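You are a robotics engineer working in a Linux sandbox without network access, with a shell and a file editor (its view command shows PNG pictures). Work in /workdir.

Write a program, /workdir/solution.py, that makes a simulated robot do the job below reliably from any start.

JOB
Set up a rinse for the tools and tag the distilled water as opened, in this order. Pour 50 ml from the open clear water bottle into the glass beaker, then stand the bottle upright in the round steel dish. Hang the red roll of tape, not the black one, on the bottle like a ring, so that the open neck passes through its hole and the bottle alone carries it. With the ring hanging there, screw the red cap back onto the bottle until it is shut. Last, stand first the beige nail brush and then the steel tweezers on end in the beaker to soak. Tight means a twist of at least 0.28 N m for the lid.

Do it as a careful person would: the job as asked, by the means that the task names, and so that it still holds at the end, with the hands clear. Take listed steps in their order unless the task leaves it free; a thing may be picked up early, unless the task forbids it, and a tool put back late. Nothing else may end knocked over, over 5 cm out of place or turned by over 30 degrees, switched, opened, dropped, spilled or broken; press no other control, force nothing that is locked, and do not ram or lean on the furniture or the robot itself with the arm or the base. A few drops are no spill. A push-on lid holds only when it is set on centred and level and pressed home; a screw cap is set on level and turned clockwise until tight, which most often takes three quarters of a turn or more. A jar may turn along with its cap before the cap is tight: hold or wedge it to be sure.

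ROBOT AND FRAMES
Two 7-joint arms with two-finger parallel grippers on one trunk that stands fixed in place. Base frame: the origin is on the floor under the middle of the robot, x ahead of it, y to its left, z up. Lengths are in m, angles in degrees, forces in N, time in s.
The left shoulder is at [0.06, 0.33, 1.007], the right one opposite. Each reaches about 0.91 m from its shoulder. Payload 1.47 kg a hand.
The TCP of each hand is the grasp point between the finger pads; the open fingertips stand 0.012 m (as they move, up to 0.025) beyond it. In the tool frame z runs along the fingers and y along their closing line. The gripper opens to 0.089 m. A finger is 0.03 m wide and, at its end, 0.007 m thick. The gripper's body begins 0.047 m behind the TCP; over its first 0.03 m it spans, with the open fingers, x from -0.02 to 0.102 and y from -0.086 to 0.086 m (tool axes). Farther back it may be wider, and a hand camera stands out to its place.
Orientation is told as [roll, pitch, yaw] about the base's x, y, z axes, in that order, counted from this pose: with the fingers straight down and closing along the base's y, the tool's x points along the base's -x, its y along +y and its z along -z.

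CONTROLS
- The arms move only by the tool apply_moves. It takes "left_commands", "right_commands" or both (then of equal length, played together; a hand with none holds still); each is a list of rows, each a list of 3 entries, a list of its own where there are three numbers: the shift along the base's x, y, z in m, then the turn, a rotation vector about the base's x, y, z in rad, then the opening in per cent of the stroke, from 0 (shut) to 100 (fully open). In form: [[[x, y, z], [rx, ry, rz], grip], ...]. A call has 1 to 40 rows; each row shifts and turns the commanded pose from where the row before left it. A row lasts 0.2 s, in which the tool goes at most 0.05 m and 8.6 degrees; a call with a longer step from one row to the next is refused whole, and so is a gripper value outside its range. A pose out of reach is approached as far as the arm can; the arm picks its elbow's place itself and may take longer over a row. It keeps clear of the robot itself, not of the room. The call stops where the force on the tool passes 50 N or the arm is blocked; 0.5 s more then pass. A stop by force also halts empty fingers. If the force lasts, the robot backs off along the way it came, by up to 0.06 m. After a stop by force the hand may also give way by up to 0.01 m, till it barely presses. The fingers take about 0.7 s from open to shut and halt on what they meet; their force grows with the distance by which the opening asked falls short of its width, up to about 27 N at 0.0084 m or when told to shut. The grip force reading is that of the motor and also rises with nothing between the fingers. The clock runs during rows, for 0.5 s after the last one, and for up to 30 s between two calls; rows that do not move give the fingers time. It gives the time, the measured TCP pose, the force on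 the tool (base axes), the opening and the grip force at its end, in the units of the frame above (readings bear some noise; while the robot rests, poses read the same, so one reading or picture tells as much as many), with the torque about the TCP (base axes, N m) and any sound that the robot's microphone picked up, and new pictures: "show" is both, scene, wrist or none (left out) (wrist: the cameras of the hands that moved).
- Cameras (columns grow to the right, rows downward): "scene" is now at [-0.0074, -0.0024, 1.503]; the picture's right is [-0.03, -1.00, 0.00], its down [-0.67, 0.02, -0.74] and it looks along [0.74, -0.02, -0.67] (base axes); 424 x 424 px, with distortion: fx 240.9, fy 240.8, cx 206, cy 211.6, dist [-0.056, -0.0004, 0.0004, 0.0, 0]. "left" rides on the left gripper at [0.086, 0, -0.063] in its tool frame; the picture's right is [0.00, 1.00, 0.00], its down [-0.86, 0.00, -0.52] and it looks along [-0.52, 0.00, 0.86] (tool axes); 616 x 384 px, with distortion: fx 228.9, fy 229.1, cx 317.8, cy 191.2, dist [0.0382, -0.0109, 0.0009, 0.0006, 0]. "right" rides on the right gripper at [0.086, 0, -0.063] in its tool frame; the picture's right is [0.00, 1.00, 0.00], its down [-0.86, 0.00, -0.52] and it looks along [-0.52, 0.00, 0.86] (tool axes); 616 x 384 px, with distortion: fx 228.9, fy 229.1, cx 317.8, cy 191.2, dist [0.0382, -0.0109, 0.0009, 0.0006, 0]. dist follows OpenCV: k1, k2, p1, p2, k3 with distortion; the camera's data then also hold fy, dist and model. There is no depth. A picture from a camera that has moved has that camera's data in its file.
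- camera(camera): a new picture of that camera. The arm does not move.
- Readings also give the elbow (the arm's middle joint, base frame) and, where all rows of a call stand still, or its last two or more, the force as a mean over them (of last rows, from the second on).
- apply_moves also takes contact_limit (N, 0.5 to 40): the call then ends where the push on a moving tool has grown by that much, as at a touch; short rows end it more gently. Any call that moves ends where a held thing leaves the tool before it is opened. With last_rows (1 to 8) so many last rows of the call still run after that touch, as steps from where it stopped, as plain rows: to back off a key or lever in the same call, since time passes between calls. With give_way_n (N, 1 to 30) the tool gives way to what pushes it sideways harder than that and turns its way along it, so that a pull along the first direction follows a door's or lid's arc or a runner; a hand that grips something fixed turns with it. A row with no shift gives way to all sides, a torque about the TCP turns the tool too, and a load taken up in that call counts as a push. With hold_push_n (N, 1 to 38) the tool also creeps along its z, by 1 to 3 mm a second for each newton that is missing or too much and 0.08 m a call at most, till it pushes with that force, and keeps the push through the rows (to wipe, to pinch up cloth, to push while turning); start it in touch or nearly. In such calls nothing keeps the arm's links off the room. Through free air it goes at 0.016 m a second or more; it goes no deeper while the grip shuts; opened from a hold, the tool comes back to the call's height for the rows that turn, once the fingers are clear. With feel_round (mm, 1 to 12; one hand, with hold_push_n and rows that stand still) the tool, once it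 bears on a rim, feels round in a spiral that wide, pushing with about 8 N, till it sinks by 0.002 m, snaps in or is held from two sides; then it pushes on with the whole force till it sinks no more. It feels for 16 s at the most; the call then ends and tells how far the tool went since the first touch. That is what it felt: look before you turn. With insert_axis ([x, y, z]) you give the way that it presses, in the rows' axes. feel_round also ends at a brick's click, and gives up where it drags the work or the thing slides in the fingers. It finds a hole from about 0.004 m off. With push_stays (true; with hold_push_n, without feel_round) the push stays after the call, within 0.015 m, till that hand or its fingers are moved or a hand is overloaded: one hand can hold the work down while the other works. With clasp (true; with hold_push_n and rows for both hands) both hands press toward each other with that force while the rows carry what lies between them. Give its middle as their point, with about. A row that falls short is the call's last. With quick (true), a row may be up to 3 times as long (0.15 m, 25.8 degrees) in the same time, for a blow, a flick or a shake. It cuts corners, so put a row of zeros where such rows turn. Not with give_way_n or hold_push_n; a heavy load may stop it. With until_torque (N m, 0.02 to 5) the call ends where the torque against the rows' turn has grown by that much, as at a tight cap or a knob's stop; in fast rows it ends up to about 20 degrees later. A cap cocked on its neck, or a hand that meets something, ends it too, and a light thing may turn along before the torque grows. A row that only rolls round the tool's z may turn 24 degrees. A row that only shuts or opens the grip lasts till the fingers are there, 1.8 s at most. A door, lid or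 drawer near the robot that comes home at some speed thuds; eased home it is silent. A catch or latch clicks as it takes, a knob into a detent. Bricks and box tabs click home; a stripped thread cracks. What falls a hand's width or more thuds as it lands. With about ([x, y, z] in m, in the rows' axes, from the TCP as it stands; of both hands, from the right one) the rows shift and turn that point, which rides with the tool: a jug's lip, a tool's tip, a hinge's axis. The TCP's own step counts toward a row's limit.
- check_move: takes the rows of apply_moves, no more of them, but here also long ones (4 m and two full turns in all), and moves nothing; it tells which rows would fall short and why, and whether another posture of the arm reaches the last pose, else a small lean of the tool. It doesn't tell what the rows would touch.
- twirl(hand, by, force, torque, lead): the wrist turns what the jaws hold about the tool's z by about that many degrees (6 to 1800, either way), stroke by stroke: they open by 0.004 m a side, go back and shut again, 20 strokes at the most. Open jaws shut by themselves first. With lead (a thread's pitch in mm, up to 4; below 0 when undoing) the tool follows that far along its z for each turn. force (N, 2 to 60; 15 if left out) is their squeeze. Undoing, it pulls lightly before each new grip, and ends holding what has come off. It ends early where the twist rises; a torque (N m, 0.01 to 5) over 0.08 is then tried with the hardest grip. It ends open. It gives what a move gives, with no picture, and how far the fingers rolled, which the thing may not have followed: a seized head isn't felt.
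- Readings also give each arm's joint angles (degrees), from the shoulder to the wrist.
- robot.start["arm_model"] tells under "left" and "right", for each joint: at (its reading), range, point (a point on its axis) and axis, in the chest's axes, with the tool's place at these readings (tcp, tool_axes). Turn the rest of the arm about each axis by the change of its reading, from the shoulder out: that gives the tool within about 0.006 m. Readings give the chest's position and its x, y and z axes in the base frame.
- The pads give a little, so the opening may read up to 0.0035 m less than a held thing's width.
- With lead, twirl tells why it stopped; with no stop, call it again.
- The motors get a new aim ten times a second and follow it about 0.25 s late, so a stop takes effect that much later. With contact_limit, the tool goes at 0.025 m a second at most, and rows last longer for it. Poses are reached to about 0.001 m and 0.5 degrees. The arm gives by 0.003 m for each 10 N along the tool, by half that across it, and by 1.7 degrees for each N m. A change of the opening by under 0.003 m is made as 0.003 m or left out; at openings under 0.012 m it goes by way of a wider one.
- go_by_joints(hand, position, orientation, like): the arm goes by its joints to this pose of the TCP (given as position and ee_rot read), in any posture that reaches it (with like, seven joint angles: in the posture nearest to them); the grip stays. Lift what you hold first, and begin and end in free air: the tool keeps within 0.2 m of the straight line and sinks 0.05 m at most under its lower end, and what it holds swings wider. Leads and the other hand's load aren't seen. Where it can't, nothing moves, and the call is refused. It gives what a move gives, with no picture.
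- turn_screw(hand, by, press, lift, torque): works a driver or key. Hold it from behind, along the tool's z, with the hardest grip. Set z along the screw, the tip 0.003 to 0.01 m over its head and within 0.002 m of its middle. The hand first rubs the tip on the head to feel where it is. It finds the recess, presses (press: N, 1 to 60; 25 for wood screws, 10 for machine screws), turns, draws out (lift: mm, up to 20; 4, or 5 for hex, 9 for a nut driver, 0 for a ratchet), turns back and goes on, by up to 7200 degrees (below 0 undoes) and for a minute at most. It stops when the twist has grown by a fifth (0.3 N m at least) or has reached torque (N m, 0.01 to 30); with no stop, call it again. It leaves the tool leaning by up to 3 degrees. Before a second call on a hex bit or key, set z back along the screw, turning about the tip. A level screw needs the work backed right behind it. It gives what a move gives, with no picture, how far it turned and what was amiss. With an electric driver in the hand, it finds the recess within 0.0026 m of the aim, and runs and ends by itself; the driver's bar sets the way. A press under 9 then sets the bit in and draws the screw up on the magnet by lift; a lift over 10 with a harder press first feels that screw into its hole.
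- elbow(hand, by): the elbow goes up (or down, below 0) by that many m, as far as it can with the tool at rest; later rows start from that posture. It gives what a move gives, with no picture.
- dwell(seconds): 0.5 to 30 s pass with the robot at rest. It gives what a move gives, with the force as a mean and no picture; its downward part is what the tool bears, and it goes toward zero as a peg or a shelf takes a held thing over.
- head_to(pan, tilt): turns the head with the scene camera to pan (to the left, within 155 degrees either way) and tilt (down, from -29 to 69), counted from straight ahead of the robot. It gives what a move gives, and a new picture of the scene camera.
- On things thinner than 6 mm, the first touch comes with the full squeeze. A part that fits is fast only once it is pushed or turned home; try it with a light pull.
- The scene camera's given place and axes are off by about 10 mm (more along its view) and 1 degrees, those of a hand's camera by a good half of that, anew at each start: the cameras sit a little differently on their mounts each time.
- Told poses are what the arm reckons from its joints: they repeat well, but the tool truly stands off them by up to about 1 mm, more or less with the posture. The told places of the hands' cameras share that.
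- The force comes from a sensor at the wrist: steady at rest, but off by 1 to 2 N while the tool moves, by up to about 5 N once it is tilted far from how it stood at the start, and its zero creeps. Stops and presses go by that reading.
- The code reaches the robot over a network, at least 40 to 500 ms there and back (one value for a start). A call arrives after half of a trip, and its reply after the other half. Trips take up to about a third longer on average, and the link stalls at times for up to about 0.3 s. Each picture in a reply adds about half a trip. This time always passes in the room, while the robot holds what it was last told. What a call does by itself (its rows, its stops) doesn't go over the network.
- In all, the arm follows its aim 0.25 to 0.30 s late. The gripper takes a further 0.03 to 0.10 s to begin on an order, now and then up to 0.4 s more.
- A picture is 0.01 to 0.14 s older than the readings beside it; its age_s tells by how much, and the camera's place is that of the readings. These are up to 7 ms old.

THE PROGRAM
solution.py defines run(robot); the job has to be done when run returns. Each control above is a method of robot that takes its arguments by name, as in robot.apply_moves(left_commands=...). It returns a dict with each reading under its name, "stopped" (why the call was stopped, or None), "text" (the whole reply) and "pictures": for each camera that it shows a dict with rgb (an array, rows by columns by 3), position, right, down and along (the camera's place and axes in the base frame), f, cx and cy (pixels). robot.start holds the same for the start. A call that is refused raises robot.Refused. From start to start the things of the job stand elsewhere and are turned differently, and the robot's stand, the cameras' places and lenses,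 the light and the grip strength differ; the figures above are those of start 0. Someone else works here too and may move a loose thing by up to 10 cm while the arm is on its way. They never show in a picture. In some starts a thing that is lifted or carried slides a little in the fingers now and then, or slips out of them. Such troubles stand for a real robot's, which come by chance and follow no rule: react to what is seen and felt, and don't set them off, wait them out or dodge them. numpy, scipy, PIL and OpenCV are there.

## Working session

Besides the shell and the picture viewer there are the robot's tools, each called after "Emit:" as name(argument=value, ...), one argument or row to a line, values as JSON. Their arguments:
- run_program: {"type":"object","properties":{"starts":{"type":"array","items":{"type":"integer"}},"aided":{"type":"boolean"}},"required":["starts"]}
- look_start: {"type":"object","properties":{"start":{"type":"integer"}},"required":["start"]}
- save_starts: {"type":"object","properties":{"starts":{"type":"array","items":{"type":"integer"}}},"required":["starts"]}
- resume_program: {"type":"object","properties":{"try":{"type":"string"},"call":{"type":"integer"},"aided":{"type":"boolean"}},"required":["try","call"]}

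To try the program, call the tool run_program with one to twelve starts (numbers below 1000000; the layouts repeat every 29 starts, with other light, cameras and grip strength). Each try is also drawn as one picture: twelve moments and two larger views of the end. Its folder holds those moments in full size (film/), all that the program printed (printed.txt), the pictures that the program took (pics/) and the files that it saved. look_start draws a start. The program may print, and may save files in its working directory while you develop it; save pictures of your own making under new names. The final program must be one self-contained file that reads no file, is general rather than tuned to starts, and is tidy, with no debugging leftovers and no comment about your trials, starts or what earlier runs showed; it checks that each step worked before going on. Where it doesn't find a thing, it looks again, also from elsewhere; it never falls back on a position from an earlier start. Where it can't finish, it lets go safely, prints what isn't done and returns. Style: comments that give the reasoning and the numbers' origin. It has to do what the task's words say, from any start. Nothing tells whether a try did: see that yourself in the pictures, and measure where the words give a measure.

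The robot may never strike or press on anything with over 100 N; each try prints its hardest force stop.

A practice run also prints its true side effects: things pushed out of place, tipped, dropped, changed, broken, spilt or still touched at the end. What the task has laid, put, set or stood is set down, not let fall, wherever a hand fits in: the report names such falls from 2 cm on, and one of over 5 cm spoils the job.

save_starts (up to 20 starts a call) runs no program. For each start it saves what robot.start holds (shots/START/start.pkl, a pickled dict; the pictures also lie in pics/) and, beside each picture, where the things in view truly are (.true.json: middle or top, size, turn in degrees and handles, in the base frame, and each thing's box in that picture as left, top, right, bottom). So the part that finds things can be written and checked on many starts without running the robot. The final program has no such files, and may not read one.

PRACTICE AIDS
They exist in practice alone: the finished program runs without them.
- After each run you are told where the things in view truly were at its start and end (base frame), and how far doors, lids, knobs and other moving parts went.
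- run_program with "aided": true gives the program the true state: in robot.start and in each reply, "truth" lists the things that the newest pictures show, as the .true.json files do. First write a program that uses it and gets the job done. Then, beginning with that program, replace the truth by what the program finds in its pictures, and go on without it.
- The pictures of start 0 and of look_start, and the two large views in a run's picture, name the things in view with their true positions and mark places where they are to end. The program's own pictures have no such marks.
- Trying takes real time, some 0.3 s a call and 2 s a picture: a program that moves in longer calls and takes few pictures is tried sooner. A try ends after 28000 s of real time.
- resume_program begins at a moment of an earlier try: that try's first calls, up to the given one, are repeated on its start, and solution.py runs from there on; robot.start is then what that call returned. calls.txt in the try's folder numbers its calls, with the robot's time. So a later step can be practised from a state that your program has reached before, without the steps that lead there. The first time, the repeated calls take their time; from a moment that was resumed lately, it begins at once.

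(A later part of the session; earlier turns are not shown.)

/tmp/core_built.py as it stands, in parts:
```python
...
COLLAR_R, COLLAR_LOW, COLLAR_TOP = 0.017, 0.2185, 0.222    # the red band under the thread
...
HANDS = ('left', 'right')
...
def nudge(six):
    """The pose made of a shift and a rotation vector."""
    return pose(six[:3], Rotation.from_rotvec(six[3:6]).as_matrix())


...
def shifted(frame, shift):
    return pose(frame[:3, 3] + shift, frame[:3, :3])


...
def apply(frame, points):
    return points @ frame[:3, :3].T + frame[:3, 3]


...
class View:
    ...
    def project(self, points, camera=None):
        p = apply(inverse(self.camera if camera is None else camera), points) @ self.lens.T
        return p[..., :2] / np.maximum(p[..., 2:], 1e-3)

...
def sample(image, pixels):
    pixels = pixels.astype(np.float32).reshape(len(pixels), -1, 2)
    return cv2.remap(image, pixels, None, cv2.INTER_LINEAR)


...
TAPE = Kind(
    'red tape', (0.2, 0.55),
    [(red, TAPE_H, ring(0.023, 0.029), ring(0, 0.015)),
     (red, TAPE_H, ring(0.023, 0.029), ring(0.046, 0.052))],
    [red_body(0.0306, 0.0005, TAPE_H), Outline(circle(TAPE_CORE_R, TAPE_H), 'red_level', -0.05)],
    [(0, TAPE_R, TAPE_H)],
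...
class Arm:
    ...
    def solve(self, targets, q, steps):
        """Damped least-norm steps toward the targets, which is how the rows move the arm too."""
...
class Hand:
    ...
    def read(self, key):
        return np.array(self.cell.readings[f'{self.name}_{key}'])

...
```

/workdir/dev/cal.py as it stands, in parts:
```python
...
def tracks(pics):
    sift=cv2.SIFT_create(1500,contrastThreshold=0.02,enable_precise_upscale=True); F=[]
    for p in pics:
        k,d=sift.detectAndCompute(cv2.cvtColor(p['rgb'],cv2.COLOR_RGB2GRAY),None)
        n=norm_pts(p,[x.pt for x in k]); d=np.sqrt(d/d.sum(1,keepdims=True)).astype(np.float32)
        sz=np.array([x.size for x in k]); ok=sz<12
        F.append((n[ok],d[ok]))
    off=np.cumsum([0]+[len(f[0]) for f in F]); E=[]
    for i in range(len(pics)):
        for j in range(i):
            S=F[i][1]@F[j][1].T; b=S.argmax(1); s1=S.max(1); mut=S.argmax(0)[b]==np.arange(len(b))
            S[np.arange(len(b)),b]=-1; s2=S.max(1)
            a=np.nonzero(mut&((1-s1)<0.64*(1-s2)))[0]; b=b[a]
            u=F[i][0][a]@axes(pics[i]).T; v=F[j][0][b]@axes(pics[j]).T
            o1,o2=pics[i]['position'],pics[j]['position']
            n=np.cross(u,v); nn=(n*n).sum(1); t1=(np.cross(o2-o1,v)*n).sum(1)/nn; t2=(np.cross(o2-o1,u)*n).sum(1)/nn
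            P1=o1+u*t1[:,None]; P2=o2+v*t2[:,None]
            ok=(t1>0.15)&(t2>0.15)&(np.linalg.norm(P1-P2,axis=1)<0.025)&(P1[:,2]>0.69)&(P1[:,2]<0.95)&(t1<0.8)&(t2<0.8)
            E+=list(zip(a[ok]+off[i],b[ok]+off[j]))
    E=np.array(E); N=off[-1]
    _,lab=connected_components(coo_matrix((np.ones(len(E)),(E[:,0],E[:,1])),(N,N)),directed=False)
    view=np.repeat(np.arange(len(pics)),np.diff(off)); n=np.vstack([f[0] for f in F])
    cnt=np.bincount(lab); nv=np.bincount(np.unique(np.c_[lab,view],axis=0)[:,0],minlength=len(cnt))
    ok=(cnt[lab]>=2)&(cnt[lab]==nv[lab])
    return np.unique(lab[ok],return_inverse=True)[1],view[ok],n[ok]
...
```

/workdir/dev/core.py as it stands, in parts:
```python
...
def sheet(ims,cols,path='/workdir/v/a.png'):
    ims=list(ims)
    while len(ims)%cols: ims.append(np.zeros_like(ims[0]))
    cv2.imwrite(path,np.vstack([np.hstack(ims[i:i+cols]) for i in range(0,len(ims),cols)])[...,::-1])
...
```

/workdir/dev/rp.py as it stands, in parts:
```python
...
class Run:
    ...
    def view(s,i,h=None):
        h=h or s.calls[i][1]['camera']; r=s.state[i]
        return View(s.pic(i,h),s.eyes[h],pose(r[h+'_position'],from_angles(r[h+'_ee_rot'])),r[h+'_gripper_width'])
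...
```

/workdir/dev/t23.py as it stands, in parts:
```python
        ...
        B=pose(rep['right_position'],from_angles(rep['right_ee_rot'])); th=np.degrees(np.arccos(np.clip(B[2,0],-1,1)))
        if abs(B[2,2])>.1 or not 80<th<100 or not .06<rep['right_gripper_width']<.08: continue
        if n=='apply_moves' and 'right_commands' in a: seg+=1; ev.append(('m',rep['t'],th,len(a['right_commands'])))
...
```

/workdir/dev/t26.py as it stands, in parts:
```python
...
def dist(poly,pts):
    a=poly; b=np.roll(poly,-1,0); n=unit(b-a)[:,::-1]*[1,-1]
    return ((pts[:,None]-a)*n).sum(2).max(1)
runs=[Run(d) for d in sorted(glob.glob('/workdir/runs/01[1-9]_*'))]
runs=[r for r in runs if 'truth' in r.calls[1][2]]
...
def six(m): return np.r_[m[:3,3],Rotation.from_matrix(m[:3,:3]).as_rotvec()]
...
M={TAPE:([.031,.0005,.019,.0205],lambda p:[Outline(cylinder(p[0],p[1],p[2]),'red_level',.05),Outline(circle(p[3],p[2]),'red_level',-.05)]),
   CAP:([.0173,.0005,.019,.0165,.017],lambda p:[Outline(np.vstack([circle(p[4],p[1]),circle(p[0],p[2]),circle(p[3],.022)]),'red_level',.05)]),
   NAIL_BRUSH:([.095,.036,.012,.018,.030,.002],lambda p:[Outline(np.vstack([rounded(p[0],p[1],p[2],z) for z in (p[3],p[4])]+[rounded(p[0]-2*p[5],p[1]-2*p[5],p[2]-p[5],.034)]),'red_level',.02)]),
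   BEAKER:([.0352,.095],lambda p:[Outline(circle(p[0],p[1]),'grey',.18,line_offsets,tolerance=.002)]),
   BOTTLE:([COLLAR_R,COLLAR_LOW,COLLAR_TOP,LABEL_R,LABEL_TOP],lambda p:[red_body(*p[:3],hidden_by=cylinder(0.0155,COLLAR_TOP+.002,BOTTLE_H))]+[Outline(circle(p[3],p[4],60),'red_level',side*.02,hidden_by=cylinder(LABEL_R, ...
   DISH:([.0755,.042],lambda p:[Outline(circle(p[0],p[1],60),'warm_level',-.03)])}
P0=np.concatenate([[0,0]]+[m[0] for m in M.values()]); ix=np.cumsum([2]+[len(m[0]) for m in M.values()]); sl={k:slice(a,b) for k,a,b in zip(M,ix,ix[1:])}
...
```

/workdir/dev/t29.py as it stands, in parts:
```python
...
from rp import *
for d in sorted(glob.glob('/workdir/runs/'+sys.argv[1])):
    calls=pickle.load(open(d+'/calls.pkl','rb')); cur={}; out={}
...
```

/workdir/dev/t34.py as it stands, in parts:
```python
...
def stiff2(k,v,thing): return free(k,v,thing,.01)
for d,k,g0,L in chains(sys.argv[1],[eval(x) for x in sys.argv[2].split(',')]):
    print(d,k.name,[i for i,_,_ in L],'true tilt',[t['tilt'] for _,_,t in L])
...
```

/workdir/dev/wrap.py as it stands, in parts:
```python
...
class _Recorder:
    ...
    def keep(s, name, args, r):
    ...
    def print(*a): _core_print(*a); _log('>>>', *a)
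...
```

View /workdir/v/a.png

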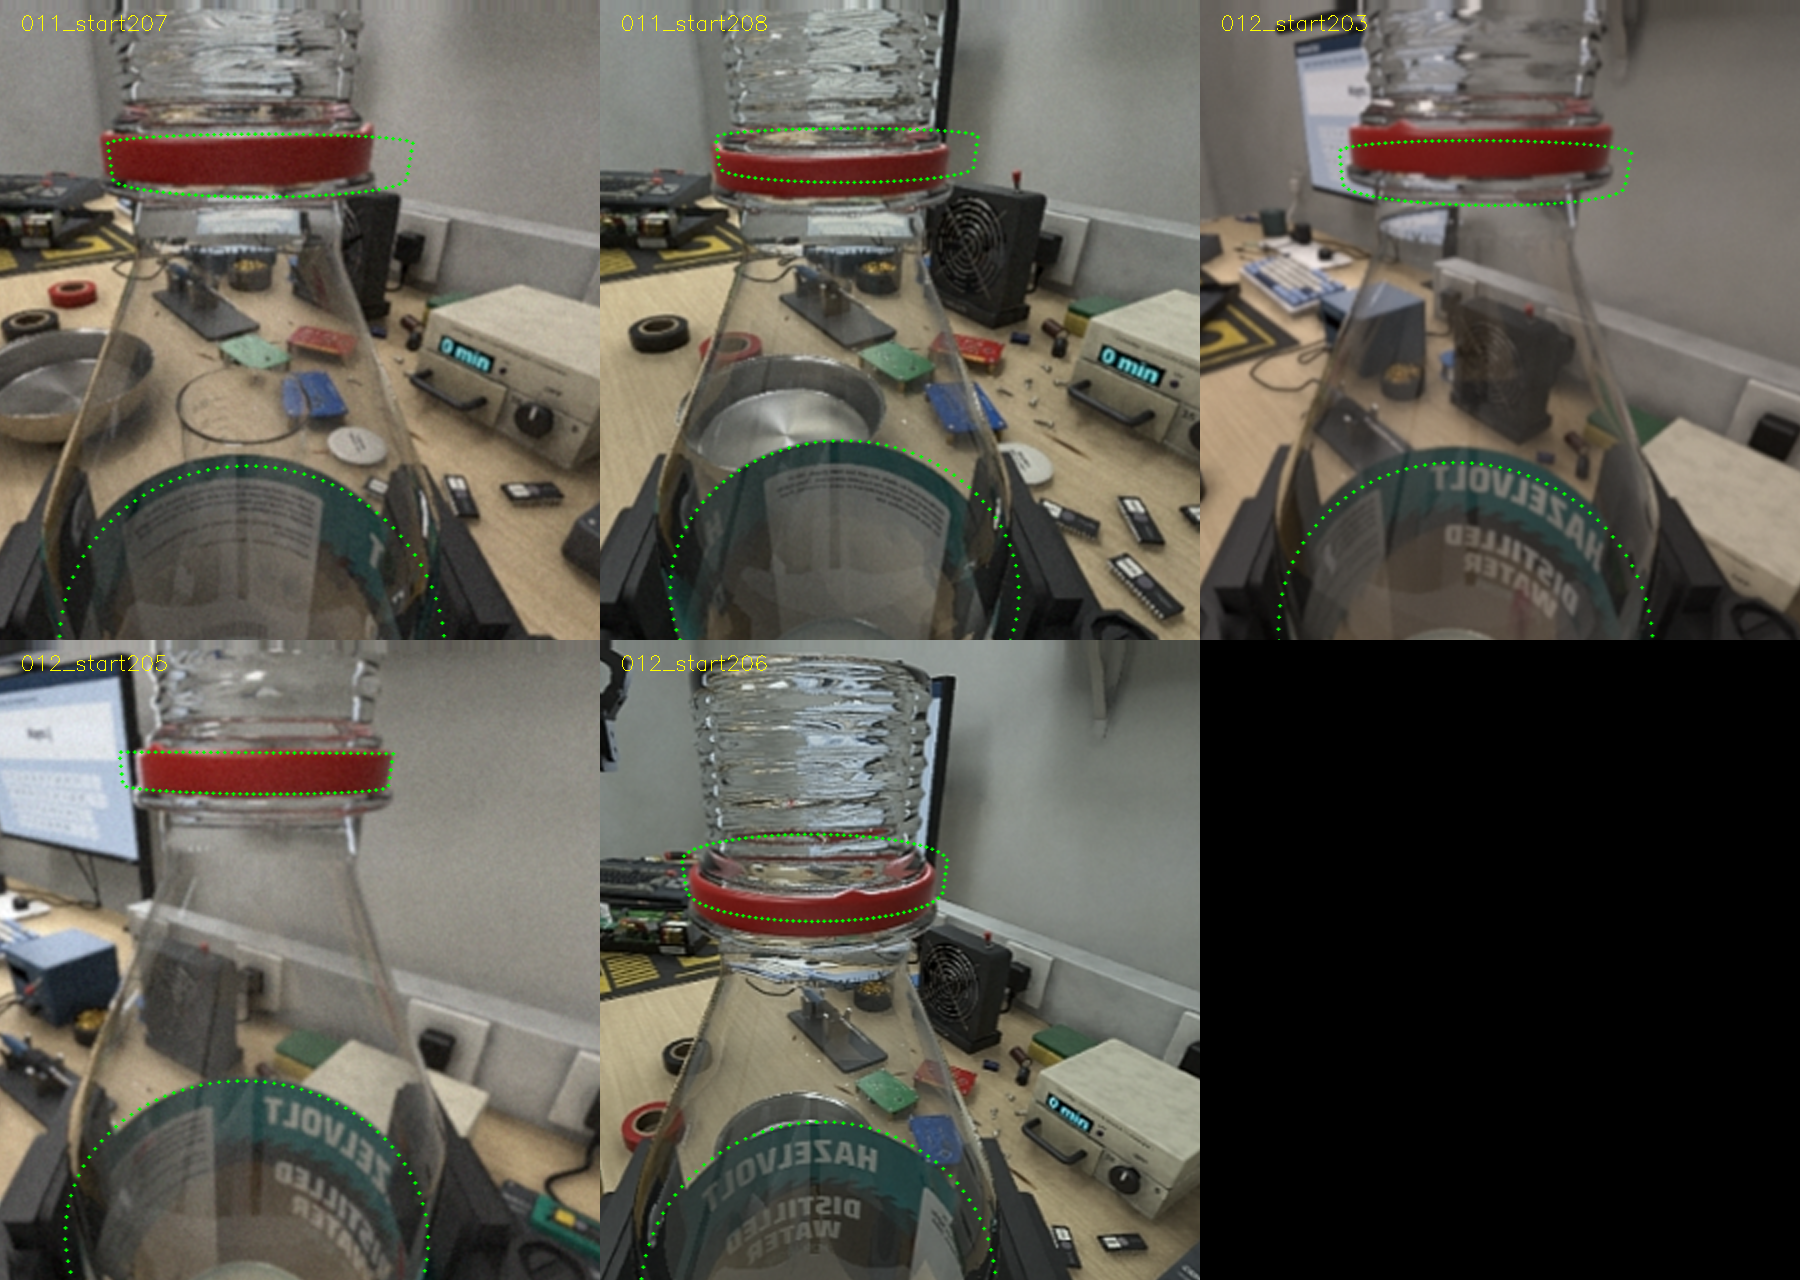

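```bash
cd /workdir; sed -n 175,290p src/b_camera.py; for r in 203 206; do grep 'fit .*err' runs/012_start$r/log.txt | grep -v '?' | awk '{k=$2; if($2=="red"||$2=="nail"){s=$4}else{s=$3}; if(s>0.7) print k,$NF}' | uniq | paste -s | sed 's/\t/ /g' | fold -w 200; echo; done
```

```text
            # Keep the pairs whose rays meet near the bench, within twice the cameras' error.
            u, v = rays[i][a] @ one.told[:3, :3].T, rays[j][b] @ other.told[:3, :3].T
            base, normal = other.told[:3, 3] - one.told[:3, 3], np.cross(u, v)
            s, t = ((np.cross(base, w) * normal).sum(1) / ((normal ** 2).sum(1) + 1e-12)
                    for w in (v, u))
            point = one.told[:3, 3] + u * s[:, None]
            miss = np.linalg.norm(u * s[:, None] - base - v * t[:, None], axis=1)
            good = ((miss < 0.025) & (abs(point[:, 2] - BENCH - 0.07) < 0.13)
                    & (np.minimum(s, t) > 0.15) & (np.maximum(s, t) < 0.8))
            pairs.append(np.c_[a[good] + first[i], b[good] + first[j]])
    pairs = np.vstack(pairs)
    graph = coo_matrix((np.ones(len(pairs)), pairs.T), (first[-1], first[-1]))
    label = connected_components(graph, directed=False)[1]
    seen_in = np.repeat(np.arange(len(views)), np.diff(first))
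    sightings = np.bincount(label)
    distinct = np.bincount(np.unique(np.c_[label, seen_in], axis=0)[:, 0])
    keep = ((sightings >= 2) & (sightings == distinct))[label]
    return np.unique(label[keep], return_inverse=True)[1], seen_in[keep], np.vstack(rays)[keep]


def finger_outline():
    """Points on the outline of the open fingers, in tool axes, and points just outside it.

    The figures are the edges as they show in calibrated pictures: the pad's end and its lower
    edge, then the end and the outer edge of the face toward the camera.
    """
    edges = [([9.5, 44.15, 11.4], [-8.5, 44.15, 11.4], [0, 0, 1], 8),
             ([-14.3, 44.15, 4.5], [-14.3, 44.15, -15.5], [-1, 0, 0], 10),
             ([15.5, 47, 10.85], [15.5, 49.5, 10.85], [0, 0, 1], 3),
             ([15.5, 51.31, 6.5], [15.5, 51.31, -0.5], [0, 1, 0], 5)]
    points = np.vstack([np.linspace(a, b, n) for a, b, _, n in edges])
    outside = points + np.vstack([[out] * n for _, _, out, n in edges])
    along = points + np.vstack([[unit(np.subtract(b, a))] * n for a, b, _, n in edges])
    return [np.vstack([p, p * [1, -1, 1]]) / 1000 for p in (points, along, outside)]


def calibrate(views):
    """Find how the two cameras really sit on their hands, from views with open fingers.

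    The rays to each matched point must meet, and each camera must see its own fingers where
    they are. The first fixes the far field, the second the near field where the grasps happen.
    """
    eyes = list(dict.fromkeys(view.eye for view in views))
    owner = np.array([eyes.index(view.eye) for view in views])
    point, seen_in, rays = match_features(views)
    told = np.array([view.told for view in views])
    focal = views[0].lens[0, 0]

    def misses(x, weight):
        # Besides the two mounts, each view has its own small error: that of the arm's pose.
        six = x[:12].reshape(2, 6)[owner] + x[12:].reshape(-1, 6)
        origin = (told[:, :3, 3] + np.einsum('vij,vj->vi', told[:, :3, :3], six[:, :3]))[seen_in]
        axes = (told[:, :3, :3] @ Rotation.from_rotvec(six[:, 3:]).as_matrix())[seen_in]
        d = unit(np.einsum('nij,nj->ni', axes, rays))
        across = (np.eye(3) - d[:, :, None] * d[:, None]) * weight[:, None, None]
        terms = np.concatenate([across, across @ origin[..., None]], 2).reshape(-1, 12)
        sums = np.stack([np.bincount(point, t) for t in terms.T], 1).reshape(-1, 3, 4)
        places = np.linalg.solve(sums[..., :3] + 1e-9 * np.eye(3), sums[..., 3:])[..., 0]
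        local = np.einsum('nij,ni->nj', axes, places[point] - origin)
        return (local[:, :2] / local[:, 2:] - rays[:, :2]) * focal, local[:, 2]

    def finger_edges(k, x, reach):
        # The brightest of all views shows the black fingers against a light ground.
        own = [view for view in views if view.eye is eyes[k]]
        view, camera = own[-1], own[-1].told @ nudge(x[6 * k:6 * k + 6])
        points, along, outside = (apply(view.tool, p) for p in finger_outline())
        pixels = view.project(points, camera)
        normals = unit(view.project(along, camera) - pixels)[:, ::-1] * [1, -1]
        normals *= np.sign(((view.project(outside, camera) - pixels) * normals).sum(1))[:, None]
        dark = -np.max([v.rgb.mean(2, dtype=np.float32) for v in own], 0)
        offsets, strength = edge_offsets(dark, pixels, normals, reach)
        target = pixels + offsets[:, None] * normals
        trust = (strength > 15) / np.sqrt(1 + (offsets / (0.4 * reach)) ** 2)
        return lambda x: trust * ((view.project(
            points, view.told @ nudge(x[6 * k:6 * k + 6])) - target) * normals).sum(1)

    spread = np.r_[np.tile([0.004, 0.004, 0.008] + [0.008] * 3, 2),
                   np.tile([0.0004] * 3 + [0.0007] * 3, len(views))]
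    x, weight = np.zeros(len(spread)), np.ones(len(point))
    # Each round tolerates less (px). The fingers join in once they are near enough to be found.
    for scale, reach in ((4, 0), (2, 0), (1, 14), (1, 9), (0.6, 5), (0.4, 3), (0.4, 3), (0.4, 3)):
        miss, depth = misses(x, weight)
        trust = 1 / (1 + (miss ** 2).sum(1) / scale ** 2) ** (1 if scale > 0.5 else 2)
        weight = trust * (0.4 / np.maximum(depth, 0.1)) ** 2 + 1e-6
        fingers = [finger_edges(k, x, reach) for k in range(2) if reach]
        x = gauss_newton(lambda x: np.concatenate(
            [(misses(x, weight)[0] * np.sqrt(trust)[:, None]).ravel()] + [f(x) for f in fingers]) / 0.3,
            x, spread)
    for k, eye in enumerate(eyes):
        eye.mount = nudge(x[6 * k:6 * k + 6])
    return int((np.linalg.norm(misses(x, weight)[0], axis=1) < 0.5).sum())


def learn_wood(views):
    """Most of the bench within the arms' reach is bare, so its median colour is the wood's."""
    grid = np.stack(np.meshgrid(np.arange(0.5, 0.76, 0.005), np.arange(-0.45, 0.6, 0.005),
                                [BENCH]), -1).reshape(-1, 3)
    for eye in {view.eye for view in views}:
        colours = []
        for view in (v for v in views if v.eye is eye):
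            pixels = view.project(grid)
            colours.append(sample(view.rgb, pixels)[sample(view.clear, pixels) > 0.99])
        colours = np.vstack(colours).astype(np.float32) + 1
        level = colours.mean(1, keepdims=True)
        eye.wood = np.median(colours / level, 0) * np.median(level)

bottle (-0.4,0.7,0.5) beaker (0.0,-0.2,-0.0) dish (-0.5,0.9,0.0) red (0.5,-0.1,0.5) cap (0.7,0.2,-0.0) nail (0.3,0.4,-0.0) bottle (2.4,4.7,0.5) bottle (2.4,4.8,0.5) bottle (2.6,4.2,1.8) bottle (2.7,3.
9,1.7) bottle (2.9,4.4,2.1) bottle (2.5,3.6,2.1) beaker (2.4,3.8,-0.0) bottle (1.0,4.3,2.0) bottle (0.4,3.8,1.9) bottle (1.4,4.9,1.6) bottle (0.7,4.3,1.6) dish (-0.7,0.8,0.0) bottle (1.7,4.3,-0.4) bot
tle (1.7,4.1,-0.6) dish (-0.3,0.4,-0.0) bottle (2.4,3.7,0.4) bottle (2.4,3.4,0.2) red (0.7,-0.1,0.5) bottle (-2.2,0.6,0.5) red (0.2,-0.5,0.5) dish (-1.0,-0.5,-0.0) red (-0.3,-0.3,-0.6) red (-0.2,-0.3,
-0.7) red (2.1,-0.2,-0.3) red (2.1,-0.1,-0.4) red (1.8,-0.7,-0.4) red (1.8,-0.6,-0.5) red (1.6,0.4,0.5) cap (1.5,0.1,-0.0) dish (1.3,0.6,0.0) cap (0.8,-0.4,-0.0) dish (1.1,-1.8,0.0) cap (0.9,-0.6,0.2)
 cap (2.4,1.9,0.4) cap (2.4,1.9,0.5) red (1.0,1.0,0.5) cap (2.4,1.0,0.5) cap (2.4,1.0,0.6) red (1.0,1.2,0.5) cap (2.4,1.7,0.5) cap (2.4,1.7,0.6) red (1.2,1.4,0.5) cap (1.8,1.8,0.6) cap (1.9,1.9,0.8) c
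ap (3.1,-0.1,0.5) nail (2.7,2.0,-0.0) nail (2.4,2.1,0.0) nail (2.7,1.6,0.6) nail (2.7,1.6,1.0) nail (2.8,0.5,-0.4) nail (2.4,0.1,-0.4) nail (2.8,1.0,-0.5) nail (2.2,0.4,-0.5) nail (1.3,-0.8,2.2) beake
r (3.6,-2.4,-0.0)

bottle (0.5,-1.4,0.5) beaker (-2.2,-0.9,-0.0) dish (-0.9,0.3,-0.0) red (0.3,-0.9,0.5) cap (0.2,-0.5,-0.0) nail (-0.9,0.3,-0.0) bottle (-1.3,-1.1,0.5) bottle (-1.7,-1.6,0.5) dish (-1.8,-1.3,-0.0) bottl
e (0.9,2.8,-2.7) bottle (0.8,2.7,-2.8) bottle (1.4,4.6,-1.3) bottle (2.4,4.5,-1.0) beaker (-3.0,0.5,-0.0) bottle (-0.5,3.4,-0.8) bottle (-0.5,3.4,-0.9) beaker (-2.7,-0.7,-0.0) bottle (0.2,3.3,-0.6) bo
ttle (0.0,3.3,-0.6) dish (-0.6,0.3,-0.0) bottle (0.7,2.0,-4.0) bottle (0.9,2.3,-3.9) dish (-0.0,0.4,-0.0) bottle (0.5,2.0,-3.7) bottle (0.6,2.2,-3.5) red (-0.0,-0.4,0.5) dish (-0.5,0.0,-0.0) red (-0.6
,-0.6,0.5) dish (-1.3,-0.1,-0.0) red (-0.3,-0.3,-0.7) red (-0.3,-0.4,-0.7) red (0.3,-1.1,-0.9) red (0.1,-1.1,0.0) red (0.1,-1.2,0.1) red (-0.8,-0.8,-0.5) cap (-0.2,-0.6,-0.0) bottle (-2.1,-3.6,0.5) di
sh (-0.5,-0.4,-0.0) cap (-0.6,-0.2,-0.0) dish (-0.3,-1.1,-0.0) cap (-0.6,-0.4,-0.4) cap (-0.6,-0.3,-0.5) cap (1.5,-0.6,1.4) cap (1.5,-0.5,1.4) red (-0.2,-1.5,-0.5) cap (1.5,-0.9,1.4) cap (1.5,-0.9,1.3
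) red (-0.1,-1.5,-0.5) cap (1.4,-0.8,1.4) cap (1.4,-0.8,1.3) red (0.1,-1.2,-0.5) cap (0.9,-1.3,1.2) cap (0.9,-1.2,1.3) cap (0.2,-1.5,-0.5) nail (-1.1,-2.3,-0.0) beaker (-1.9,-3.4,-0.0) nail (2.2,-6.5,
-0.0) nail (-2.7,-0.4,-0.0) nail (-2.7,-1.1,-0.0) beaker (-4.1,-2.8,-0.0) nail (-2.9,-1.0,-0.0) beaker (-4.8,-2.6,-0.0) nail (-1.7,-1.1,-1.2) nail (-1.8,-0.9,-1.8) nail (-3.0,-1.6,-0.7) nail (-2.6,-1.
0,-0.4) beaker (-0.5,0.5,-0.0) nail (-0.4,-0.6,0.8) nail (-0.5,-0.6,0.7) nail (-2.0,-0.5,0.1)
```

```bash
cd /workdir; cat dev/t26.py
```

```text
# joint regression: shift of the finger constants + shapes, against the true places
from rp import *
from scipy.optimize import least_squares
def dist(poly,pts):
    a=poly; b=np.roll(poly,-1,0); n=unit(b-a)[:,::-1]*[1,-1]
    return ((pts[:,None]-a)*n).sum(2).max(1)
runs=[Run(d) for d in sorted(glob.glob('/workdir/runs/01[1-9]_*'))]
runs=[r for r in runs if 'truth' in r.calls[1][2]]
fo=C.finger_outline
def six(m): return np.r_[m[:3,3],Rotation.from_matrix(m[:3,:3]).as_rotvec()]
try: J=pickle.load(open('/tmp/J.pkl','rb'))
except:
    r=runs[2]; J={h:[] for h in HANDS}
    for d in (X,UP):
        C.finger_outline=lambda:[p+d*.002 for p in fo()]
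        eyes={h:Eye() for h in HANDS}; V=[View(r.pic(i,h),eyes[h],r.view(i,h).tool,.089) for i in range(5) for h in HANDS]; calibrate(V)
        for h in HANDS: J[h].append((six(eyes[h].mount)-six(r.eyes[h].mount))/.002)
    pickle.dump(J,open('/tmp/J.pkl','wb'))
print(J)
M={TAPE:([.031,.0005,.019,.0205],lambda p:[Outline(cylinder(p[0],p[1],p[2]),'red_level',.05),Outline(circle(p[3],p[2]),'red_level',-.05)]),
   CAP:([.0173,.0005,.019,.0165,.017],lambda p:[Outline(np.vstack([circle(p[4],p[1]),circle(p[0],p[2]),circle(p[3],.022)]),'red_level',.05)]),
   NAIL_BRUSH:([.095,.036,.012,.018,.030,.002],lambda p:[Outline(np.vstack([rounded(p[0],p[1],p[2],z) for z in (p[3],p[4])]+[rounded(p[0]-2*p[5],p[1]-2*p[5],p[2]-p[5],.034)]),'red_level',.02)]),
   BEAKER:([.0352,.095],lambda p:[Outline(circle(p[0],p[1]),'grey',.18,line_offsets,tolerance=.002)]),
   BOTTLE:([COLLAR_R,COLLAR_LOW,COLLAR_TOP,LABEL_R,LABEL_TOP],lambda p:[red_body(*p[:3],hidden_by=cylinder(0.0155,COLLAR_TOP+.002,BOTTLE_H))]+[Outline(circle(p[3],p[4],60),'red_level',side*.02,hidden_by=cylinder(LABEL_R,LABEL_TOP+side*.005,LABEL_TOP+side*.03)) for side in (-1,1)]),
   DISH:([.0755,.042],lambda p:[Outline(circle(p[0],p[1],60),'warm_level',-.03)])}
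P0=np.concatenate([[0,0]]+[m[0] for m in M.values()]); ix=np.cumsum([2]+[len(m[0]) for m in M.values()]); sl={k:slice(a,b) for k,a,b in zip(M,ix,ix[1:])}
data=[]
for r in runs:
    for i,h in [(i,h) for i in range(1,5) for h in HANDS]+[(i,r.calls[i][1]['camera']) for i in r.looks()]:
        v=None
        for k in M:
            t=r.truth(i,k)
            if t is None or t.get('tilt',0)>1 or (k is CAP and 0.99<t['centre'][2]<1.01): continue
            v=v or r.view(i,h); P=r.place(i,k)
            if abs(P[2,3]-BENCH)<.0015: P[2,3]=BENCH
            c=np.linalg.norm(v.camera[:3,3]-P[:3,3])
            if k is BOTTLE: c=np.linalg.norm(v.camera[:3,3]-P[:3,3]-.18*UP)
            if c<0.42 and not(k is BOTTLE and i>120) and sample(v.clear,v.project(apply(P,(.14 if k is BOTTLE else .01)*UP[None])))[0,0]>.9 and (k is not NAIL_BRUSH or P[2,3]<.9):
                k.outlines=M[k][1](P0[sl[k]]); q,s=fit(k,[v],P,np.array([.003,.003,.003,0,0,.05*k.long]))
                if s<(.5 if k is BOTTLE else .75): continue
                S=[(j,z[1][np.linalg.norm(z[2],axis=1)>.3]) for j,o in enumerate(k.outlines) for z in [sight(v,o,q,.002)] if z]
                data.append((k,v,h,pose(P[:3,3],q[:3,:3]),S,f'{r.d[-3:]}/{i}',c))
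        if v: v.rgb=None; [v.__dict__.pop(a,None) for a in ('colour','grey','redness','red_level','warm_level','covered','clear')]
print(len(data),{k.name:sum(d[0] is k for d in data) for k in M})
def resid(p,d,e):
    k,v,h,P,S,_,_=d; cam=v.told@nudge(six(v.eye.mount)+p[:2]@np.array(J[h])); O=M[k][1](p[sl[k]]); R=[]
    for j,tg in S:
        px=v.project(apply(shifted(P,e),O[j].body),cam); R.append(dist(px[cv2.convexHull(px.astype(np.float32),returnPoints=False)[:,0]],tg))
    R=np.concatenate(R); return R*np.sqrt(12/len(R))/.3
for fixed in (True,):
  p=P0.copy(); E=np.zeros((len(data),3)); prior=np.r_[[1e-6 if fixed else .01]*2,[.002]*(len(p)-2)]
  for it in range(5):
    H=np.diag(1/prior**2); g=(p-P0)/prior**2; keep=[]; cost=0
    for d,e in zip(data,E):
        r0=resid(p,d,e); w=1/np.sqrt(1+(r0/np.sqrt(12/len(r0))*.3/.7)**2); cols=[0,1,*range(sl[d[0]].start,sl[d[0]].stop)]
        A=np.zeros((len(r0),len(p)))
        for c in cols: A[:,c]=(resid(p+np.eye(len(p))[c]*1e-4,d,e)-r0)/1e-4*w
        B=np.stack([(resid(p,d,e+u*1e-4)-r0)/1e-4*w for u in np.eye(3)],1); r0=r0*w; se=np.hypot(.0007,.002*d[6])
        D=np.linalg.inv(B.T@B+np.eye(3)/se**2); ge=B.T@r0+e/se**2; cost+=r0@r0+e@e/se**2
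        H+=A.T@A-A.T@B@D@B.T@A; g+=A.T@r0-A.T@B@D@ge; keep.append((D,ge,B.T@A))
    dp=-np.linalg.solve(H,g); p+=dp
    for n,(D,ge,BA) in enumerate(keep): E[n]-=D@(ge+BA@dp)
  print('cost',round(cost),'delta',p[:2]*1000,'+-',np.sqrt(np.diag(np.linalg.inv(H)))[:2]*1000)
  for k in M:
    print(' ',k.name,p[sl[k]]*1000)
    for lo,hi in ((0,.15),(.15,.25),(.25,1)):
        e=np.array([e@d[1].tool[:3,:3] for d,e in zip(data,E) if d[0] is k and lo<d[6]<hi])
        if len(e): print('     ',lo,len(e),e.mean(0)*1000,e.std(0)*1000)
```

```bash
cd /workdir/dev; export OMP_NUM_THREADS=1 OPENBLAS_NUM_THREADS=1; python3 - <<'E'
s=open('t26.py').read()
a=s.index('fo=C.finger'); b=s.index('M={TAPE')
s=s[:a]+"def six(m): return np.r_[m[:3,3],Rotation.from_matrix(m[:3,:3]).as_rotvec()]\n"+s[b:]
s=s.replace("[[0,0]]+[m[0]","[m[0]").replace("np.cumsum([2]+","np.cumsum([0]+").replace("[COLLAR_R,COLLAR_LOW","[.016,COLLAR_LOW").replace("'01[1-9]_*'","sys.argv[1]").replace("'/workdir/runs/01[1-9]_*'","'/workdir/runs/'+sys.argv[1]")
s=s.replace("f'{r.d[-3:]}/{i}',c))","runs.index(r)*2+HANDS.index(h),c))").replace("t.get('tilt',0)>1","t.get('tilt',0)>0")
s=s[:s.index('def resid')]+'''
n0=len(P0); P0=np.r_[P0,np.zeros(12*len(runs))]
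def resid(p,d,e):
    k,v,h,P,S,j,_=d; cam=v.told@nudge(six(v.eye.mount)+p[n0+6*j:n0+6*j+6]); O=M[k][1](p[sl[k]]); R=[]
    for j,tg in S:
        if not len(tg): continue
        px=v.project(apply(shifted(P,e),O[j].body),cam); R.append(dist(px[cv2.convexHull(px.astype(np.float32),returnPoints=False)[:,0]],tg))
    R=np.concatenate(R); return R*np.sqrt(12/len(R))/.3
for free in (0,1):
  p=P0.copy(); E=np.zeros((len(data),3)); prior=np.r_[[.002]*n0,np.tile([.005]*3+[.02]*3,2*len(runs))*(free+1e-4)]
  for it in range(4):
    H=np.diag(1/prior**2); g=(p-P0)/prior**2; keep=[]; cost=0
    for d,e in zip(data,E):
        r0=resid(p,d,e); w=1/np.sqrt(1+(r0/np.sqrt(12/len(r0))*.3/.7)**2); cols=[*range(sl[d[0]].start,sl[d[0]].stop),*range(n0+6*d[5],n0+6*d[5]+6)]
        A=np.zeros((len(r0),len(p)))
        for c in cols: q=p.copy(); q[c]+=1e-4; A[:,c]=(resid(q,d,e)-r0)/1e-4*w
        B=np.stack([(resid(p,d,e+u*1e-4)-r0)/1e-4*w for u in np.eye(3)],1); r0=r0*w; se=np.hypot(.0007,.002*d[6])
        D=np.linalg.inv(B.T@B+np.eye(3)/se**2); ge=B.T@r0+e/se**2; cost+=r0@r0+e@e/se**2
        H+=A.T@A-A.T@B@D@B.T@A; g+=A.T@r0-A.T@B@D@ge; keep.append((D,ge,B.T@A))
    dp=-np.linalg.solve(H,g); p+=dp
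    for n,(D,ge,BA) in enumerate(keep): E[n]-=D@(ge+BA@dp)
  print('cost',round(cost)); sd=np.sqrt(np.diag(np.linalg.inv(H)))
  for k in M: print(' ',k.name,p[sl[k]]*1000)
RC=np.array([[0,1,0],[-.857,0,-.515],[-.515,0,.857]]).T
for j in range(2*len(runs)):
    x=p[n0+6*j:n0+6*j+6]; print(runs[j//2].d[-12:],HANDS[j%2],'tool mm',RC@x[:3]*1000,'deg',np.degrees(x[3:]),'sd',sd[n0+6*j:n0+6*j+3]*1000,np.degrees(sd[n0+6*j+3]).round(2))
'''
open('t36.py','w').write(s)
E
time python3 t36.py '01[12]_*'
```

```text
407 {'red tape': 64, 'cap': 100, 'nail brush': 50, 'beaker': 47, 'bottle': 90, 'dish': 56}
cost 7761
  red tape [30.68  0.11 18.85 20.32]
  cap [16.19  0.36 20.   15.47 16.75]
  nail brush [93.82 35.27 12.55 17.08 31.37  1.83]
  beaker [34.31 92.52]
  bottle [ 16.8  218.24 222.16  37.7  140.08]
  dish [75.59 41.99]
cost 6696
  red tape [30.6   0.86 19.61 20.25]
  cap [16.21  0.59 20.14 15.64 16.75]
  nail brush [94.52 35.54 12.65 17.13 31.48  1.74]
  beaker [34.45 92.85]
  bottle [ 16.89 218.89 222.84  37.87 140.23]
  dish [75.59 42.33]
011_start205 left tool mm [-0.52  0.2  -0.09] deg [ 0.18 -0.03 -0.04] sd [0.34 0.29 0.25] 0.06
011_start205 right tool mm [ 1.04 -1.9  -1.34] deg [-0.01  0.18 -0.01] sd [0.33 0.3  0.25] 0.07
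011_start206 left tool mm [-1.03 -0.34 -1.06] deg [0.15 0.05 0.04] sd [0.34 0.31 0.24] 0.06
011_start206 right tool mm [ 1.75  1.53 -1.4 ] deg [ 0.12 -0.18 -0.15] sd [0.32 0.26 0.24] 0.05
011_start207 left tool mm [-0.9   1.81 -0.92] deg [ 0.27 -0.24 -0.02] sd [0.32 0.26 0.22] 0.06
011_start207 right tool mm [-0.89  2.44 -3.93] deg [ 0.44 -0.1  -0.24] sd [0.33 0.28 0.26] 0.06
011_start208 left tool mm [-0.16 -0.31 -1.2 ] deg [0.08 0.06 0.02] sd [0.39 0.28 0.26] 0.06
011_start208 right tool mm [ 1.22  1.7  -0.92] deg [ 0.   -0.02  0.21] sd [0.26 0.24 0.21] 0.05
012_start203 left tool mm [-1.78  1.15 -0.98] deg [ 0.31 -0.13  0.18] sd [0.27 0.23 0.2 ] 0.05
012_start203 right tool mm [-2.13  0.51 -3.34] deg [ 0.26  0.04 -0.1 ] sd [0.43 0.37 0.27] 0.08
012_start204 left tool mm [-0.77 -1.79 -1.42] deg [ 0.16  0.21 -0.03] sd [0.27 0.26 0.2 ] 0.05
012_start204 right tool mm [ 1.39 -1.81 -0.68] deg [-0.09  0.19  0.16] sd [0.3  0.25 0.22] 0.05
012_start205 left tool mm [-0.67  0.35  0.12] deg [ 0.15 -0.07 -0.05] sd [0.26 0.22 0.2 ] 0.05
012_start205 right tool mm [ 0.94  0.09 -1.46] deg [ 0.04 -0.08  0.11] sd [0.35 0.29 0.25] 0.06
012_start206 left tool mm [-1.54 -0.24 -0.82] deg [ 0.29 -0.02  0.02] sd [0.32 0.29 0.23] 0.06
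012_start206 right tool mm [ 2.06 -1.23 -1.25] deg [-0.01  0.15 -0.1 ] sd [0.29 0.26 0.23] 0.06
real	0m47.145s
user	0m47.898s
sys	0m1.465s
```

```bash
cd /workdir/dev; export OMP_NUM_THREADS=1 OPENBLAS_NUM_THREADS=1; cat > t37.py <<'E'
from rp import *
ims=[]
for d in ('012_start203','011_start207','012_start204','012_start205','012_start206','011_start208'):
    R=Run(d); V=[R.view(i,'right') for i in range(5)]; im=np.max([v.rgb for v in V],0); v=V[-1]
    y,z=np.meshgrid(np.arange(25,85,.15),np.arange(35,-55,-.15)); P=apply(v.tool,np.stack([0*y+15.5,y,z],-1)/1000)
    o=np.clip((sample(im,v.project(P))/255.)**.55*330,0,255).astype(np.uint8)
    for zz in range(30,-55,-10): cv2.line(o,(0,int((35-zz)/.15)),(400,int((35-zz)/.15)),(0,255,0),1)
    for yy in range(30,85,10): cv2.line(o,(int((yy-25)/.15),0),(int((yy-25)/.15),600),(0,255,0),1)
    cv2.putText(o,d+f' {v.width}',(5,20),0,.6,(255,0,0),2); ims.append(o); print(d,R.calls[4][2]['pictures']['right']['f'],R.calls[4][2]['pictures']['right']['cy'],[R.state[i]['right_gripper_width'] for i in range(5)])
sheet(ims,3)
E
python3 t37.py
```

```text
012_start203 228.9 191.2 [0.0889, 0.0889, 0.0889, 0.0889, 0.0889]
011_start207 228.9 191.2 [0.0887, 0.0887, 0.0887, 0.0887, 0.0887]
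012_start204 228.9 191.2 [0.0888, 0.0888, 0.0888, 0.0888, 0.0888]
012_start205 228.9 191.2 [0.0887, 0.0887, 0.0887, 0.0887, 0.0887]
012_start206 228.9 191.2 [0.0889, 0.0889, 0.0889, 0.0889, 0.0889]
011_start208 228.9 191.2 [0.0888, 0.0888, 0.0888, 0.0888, 0.0888]
```

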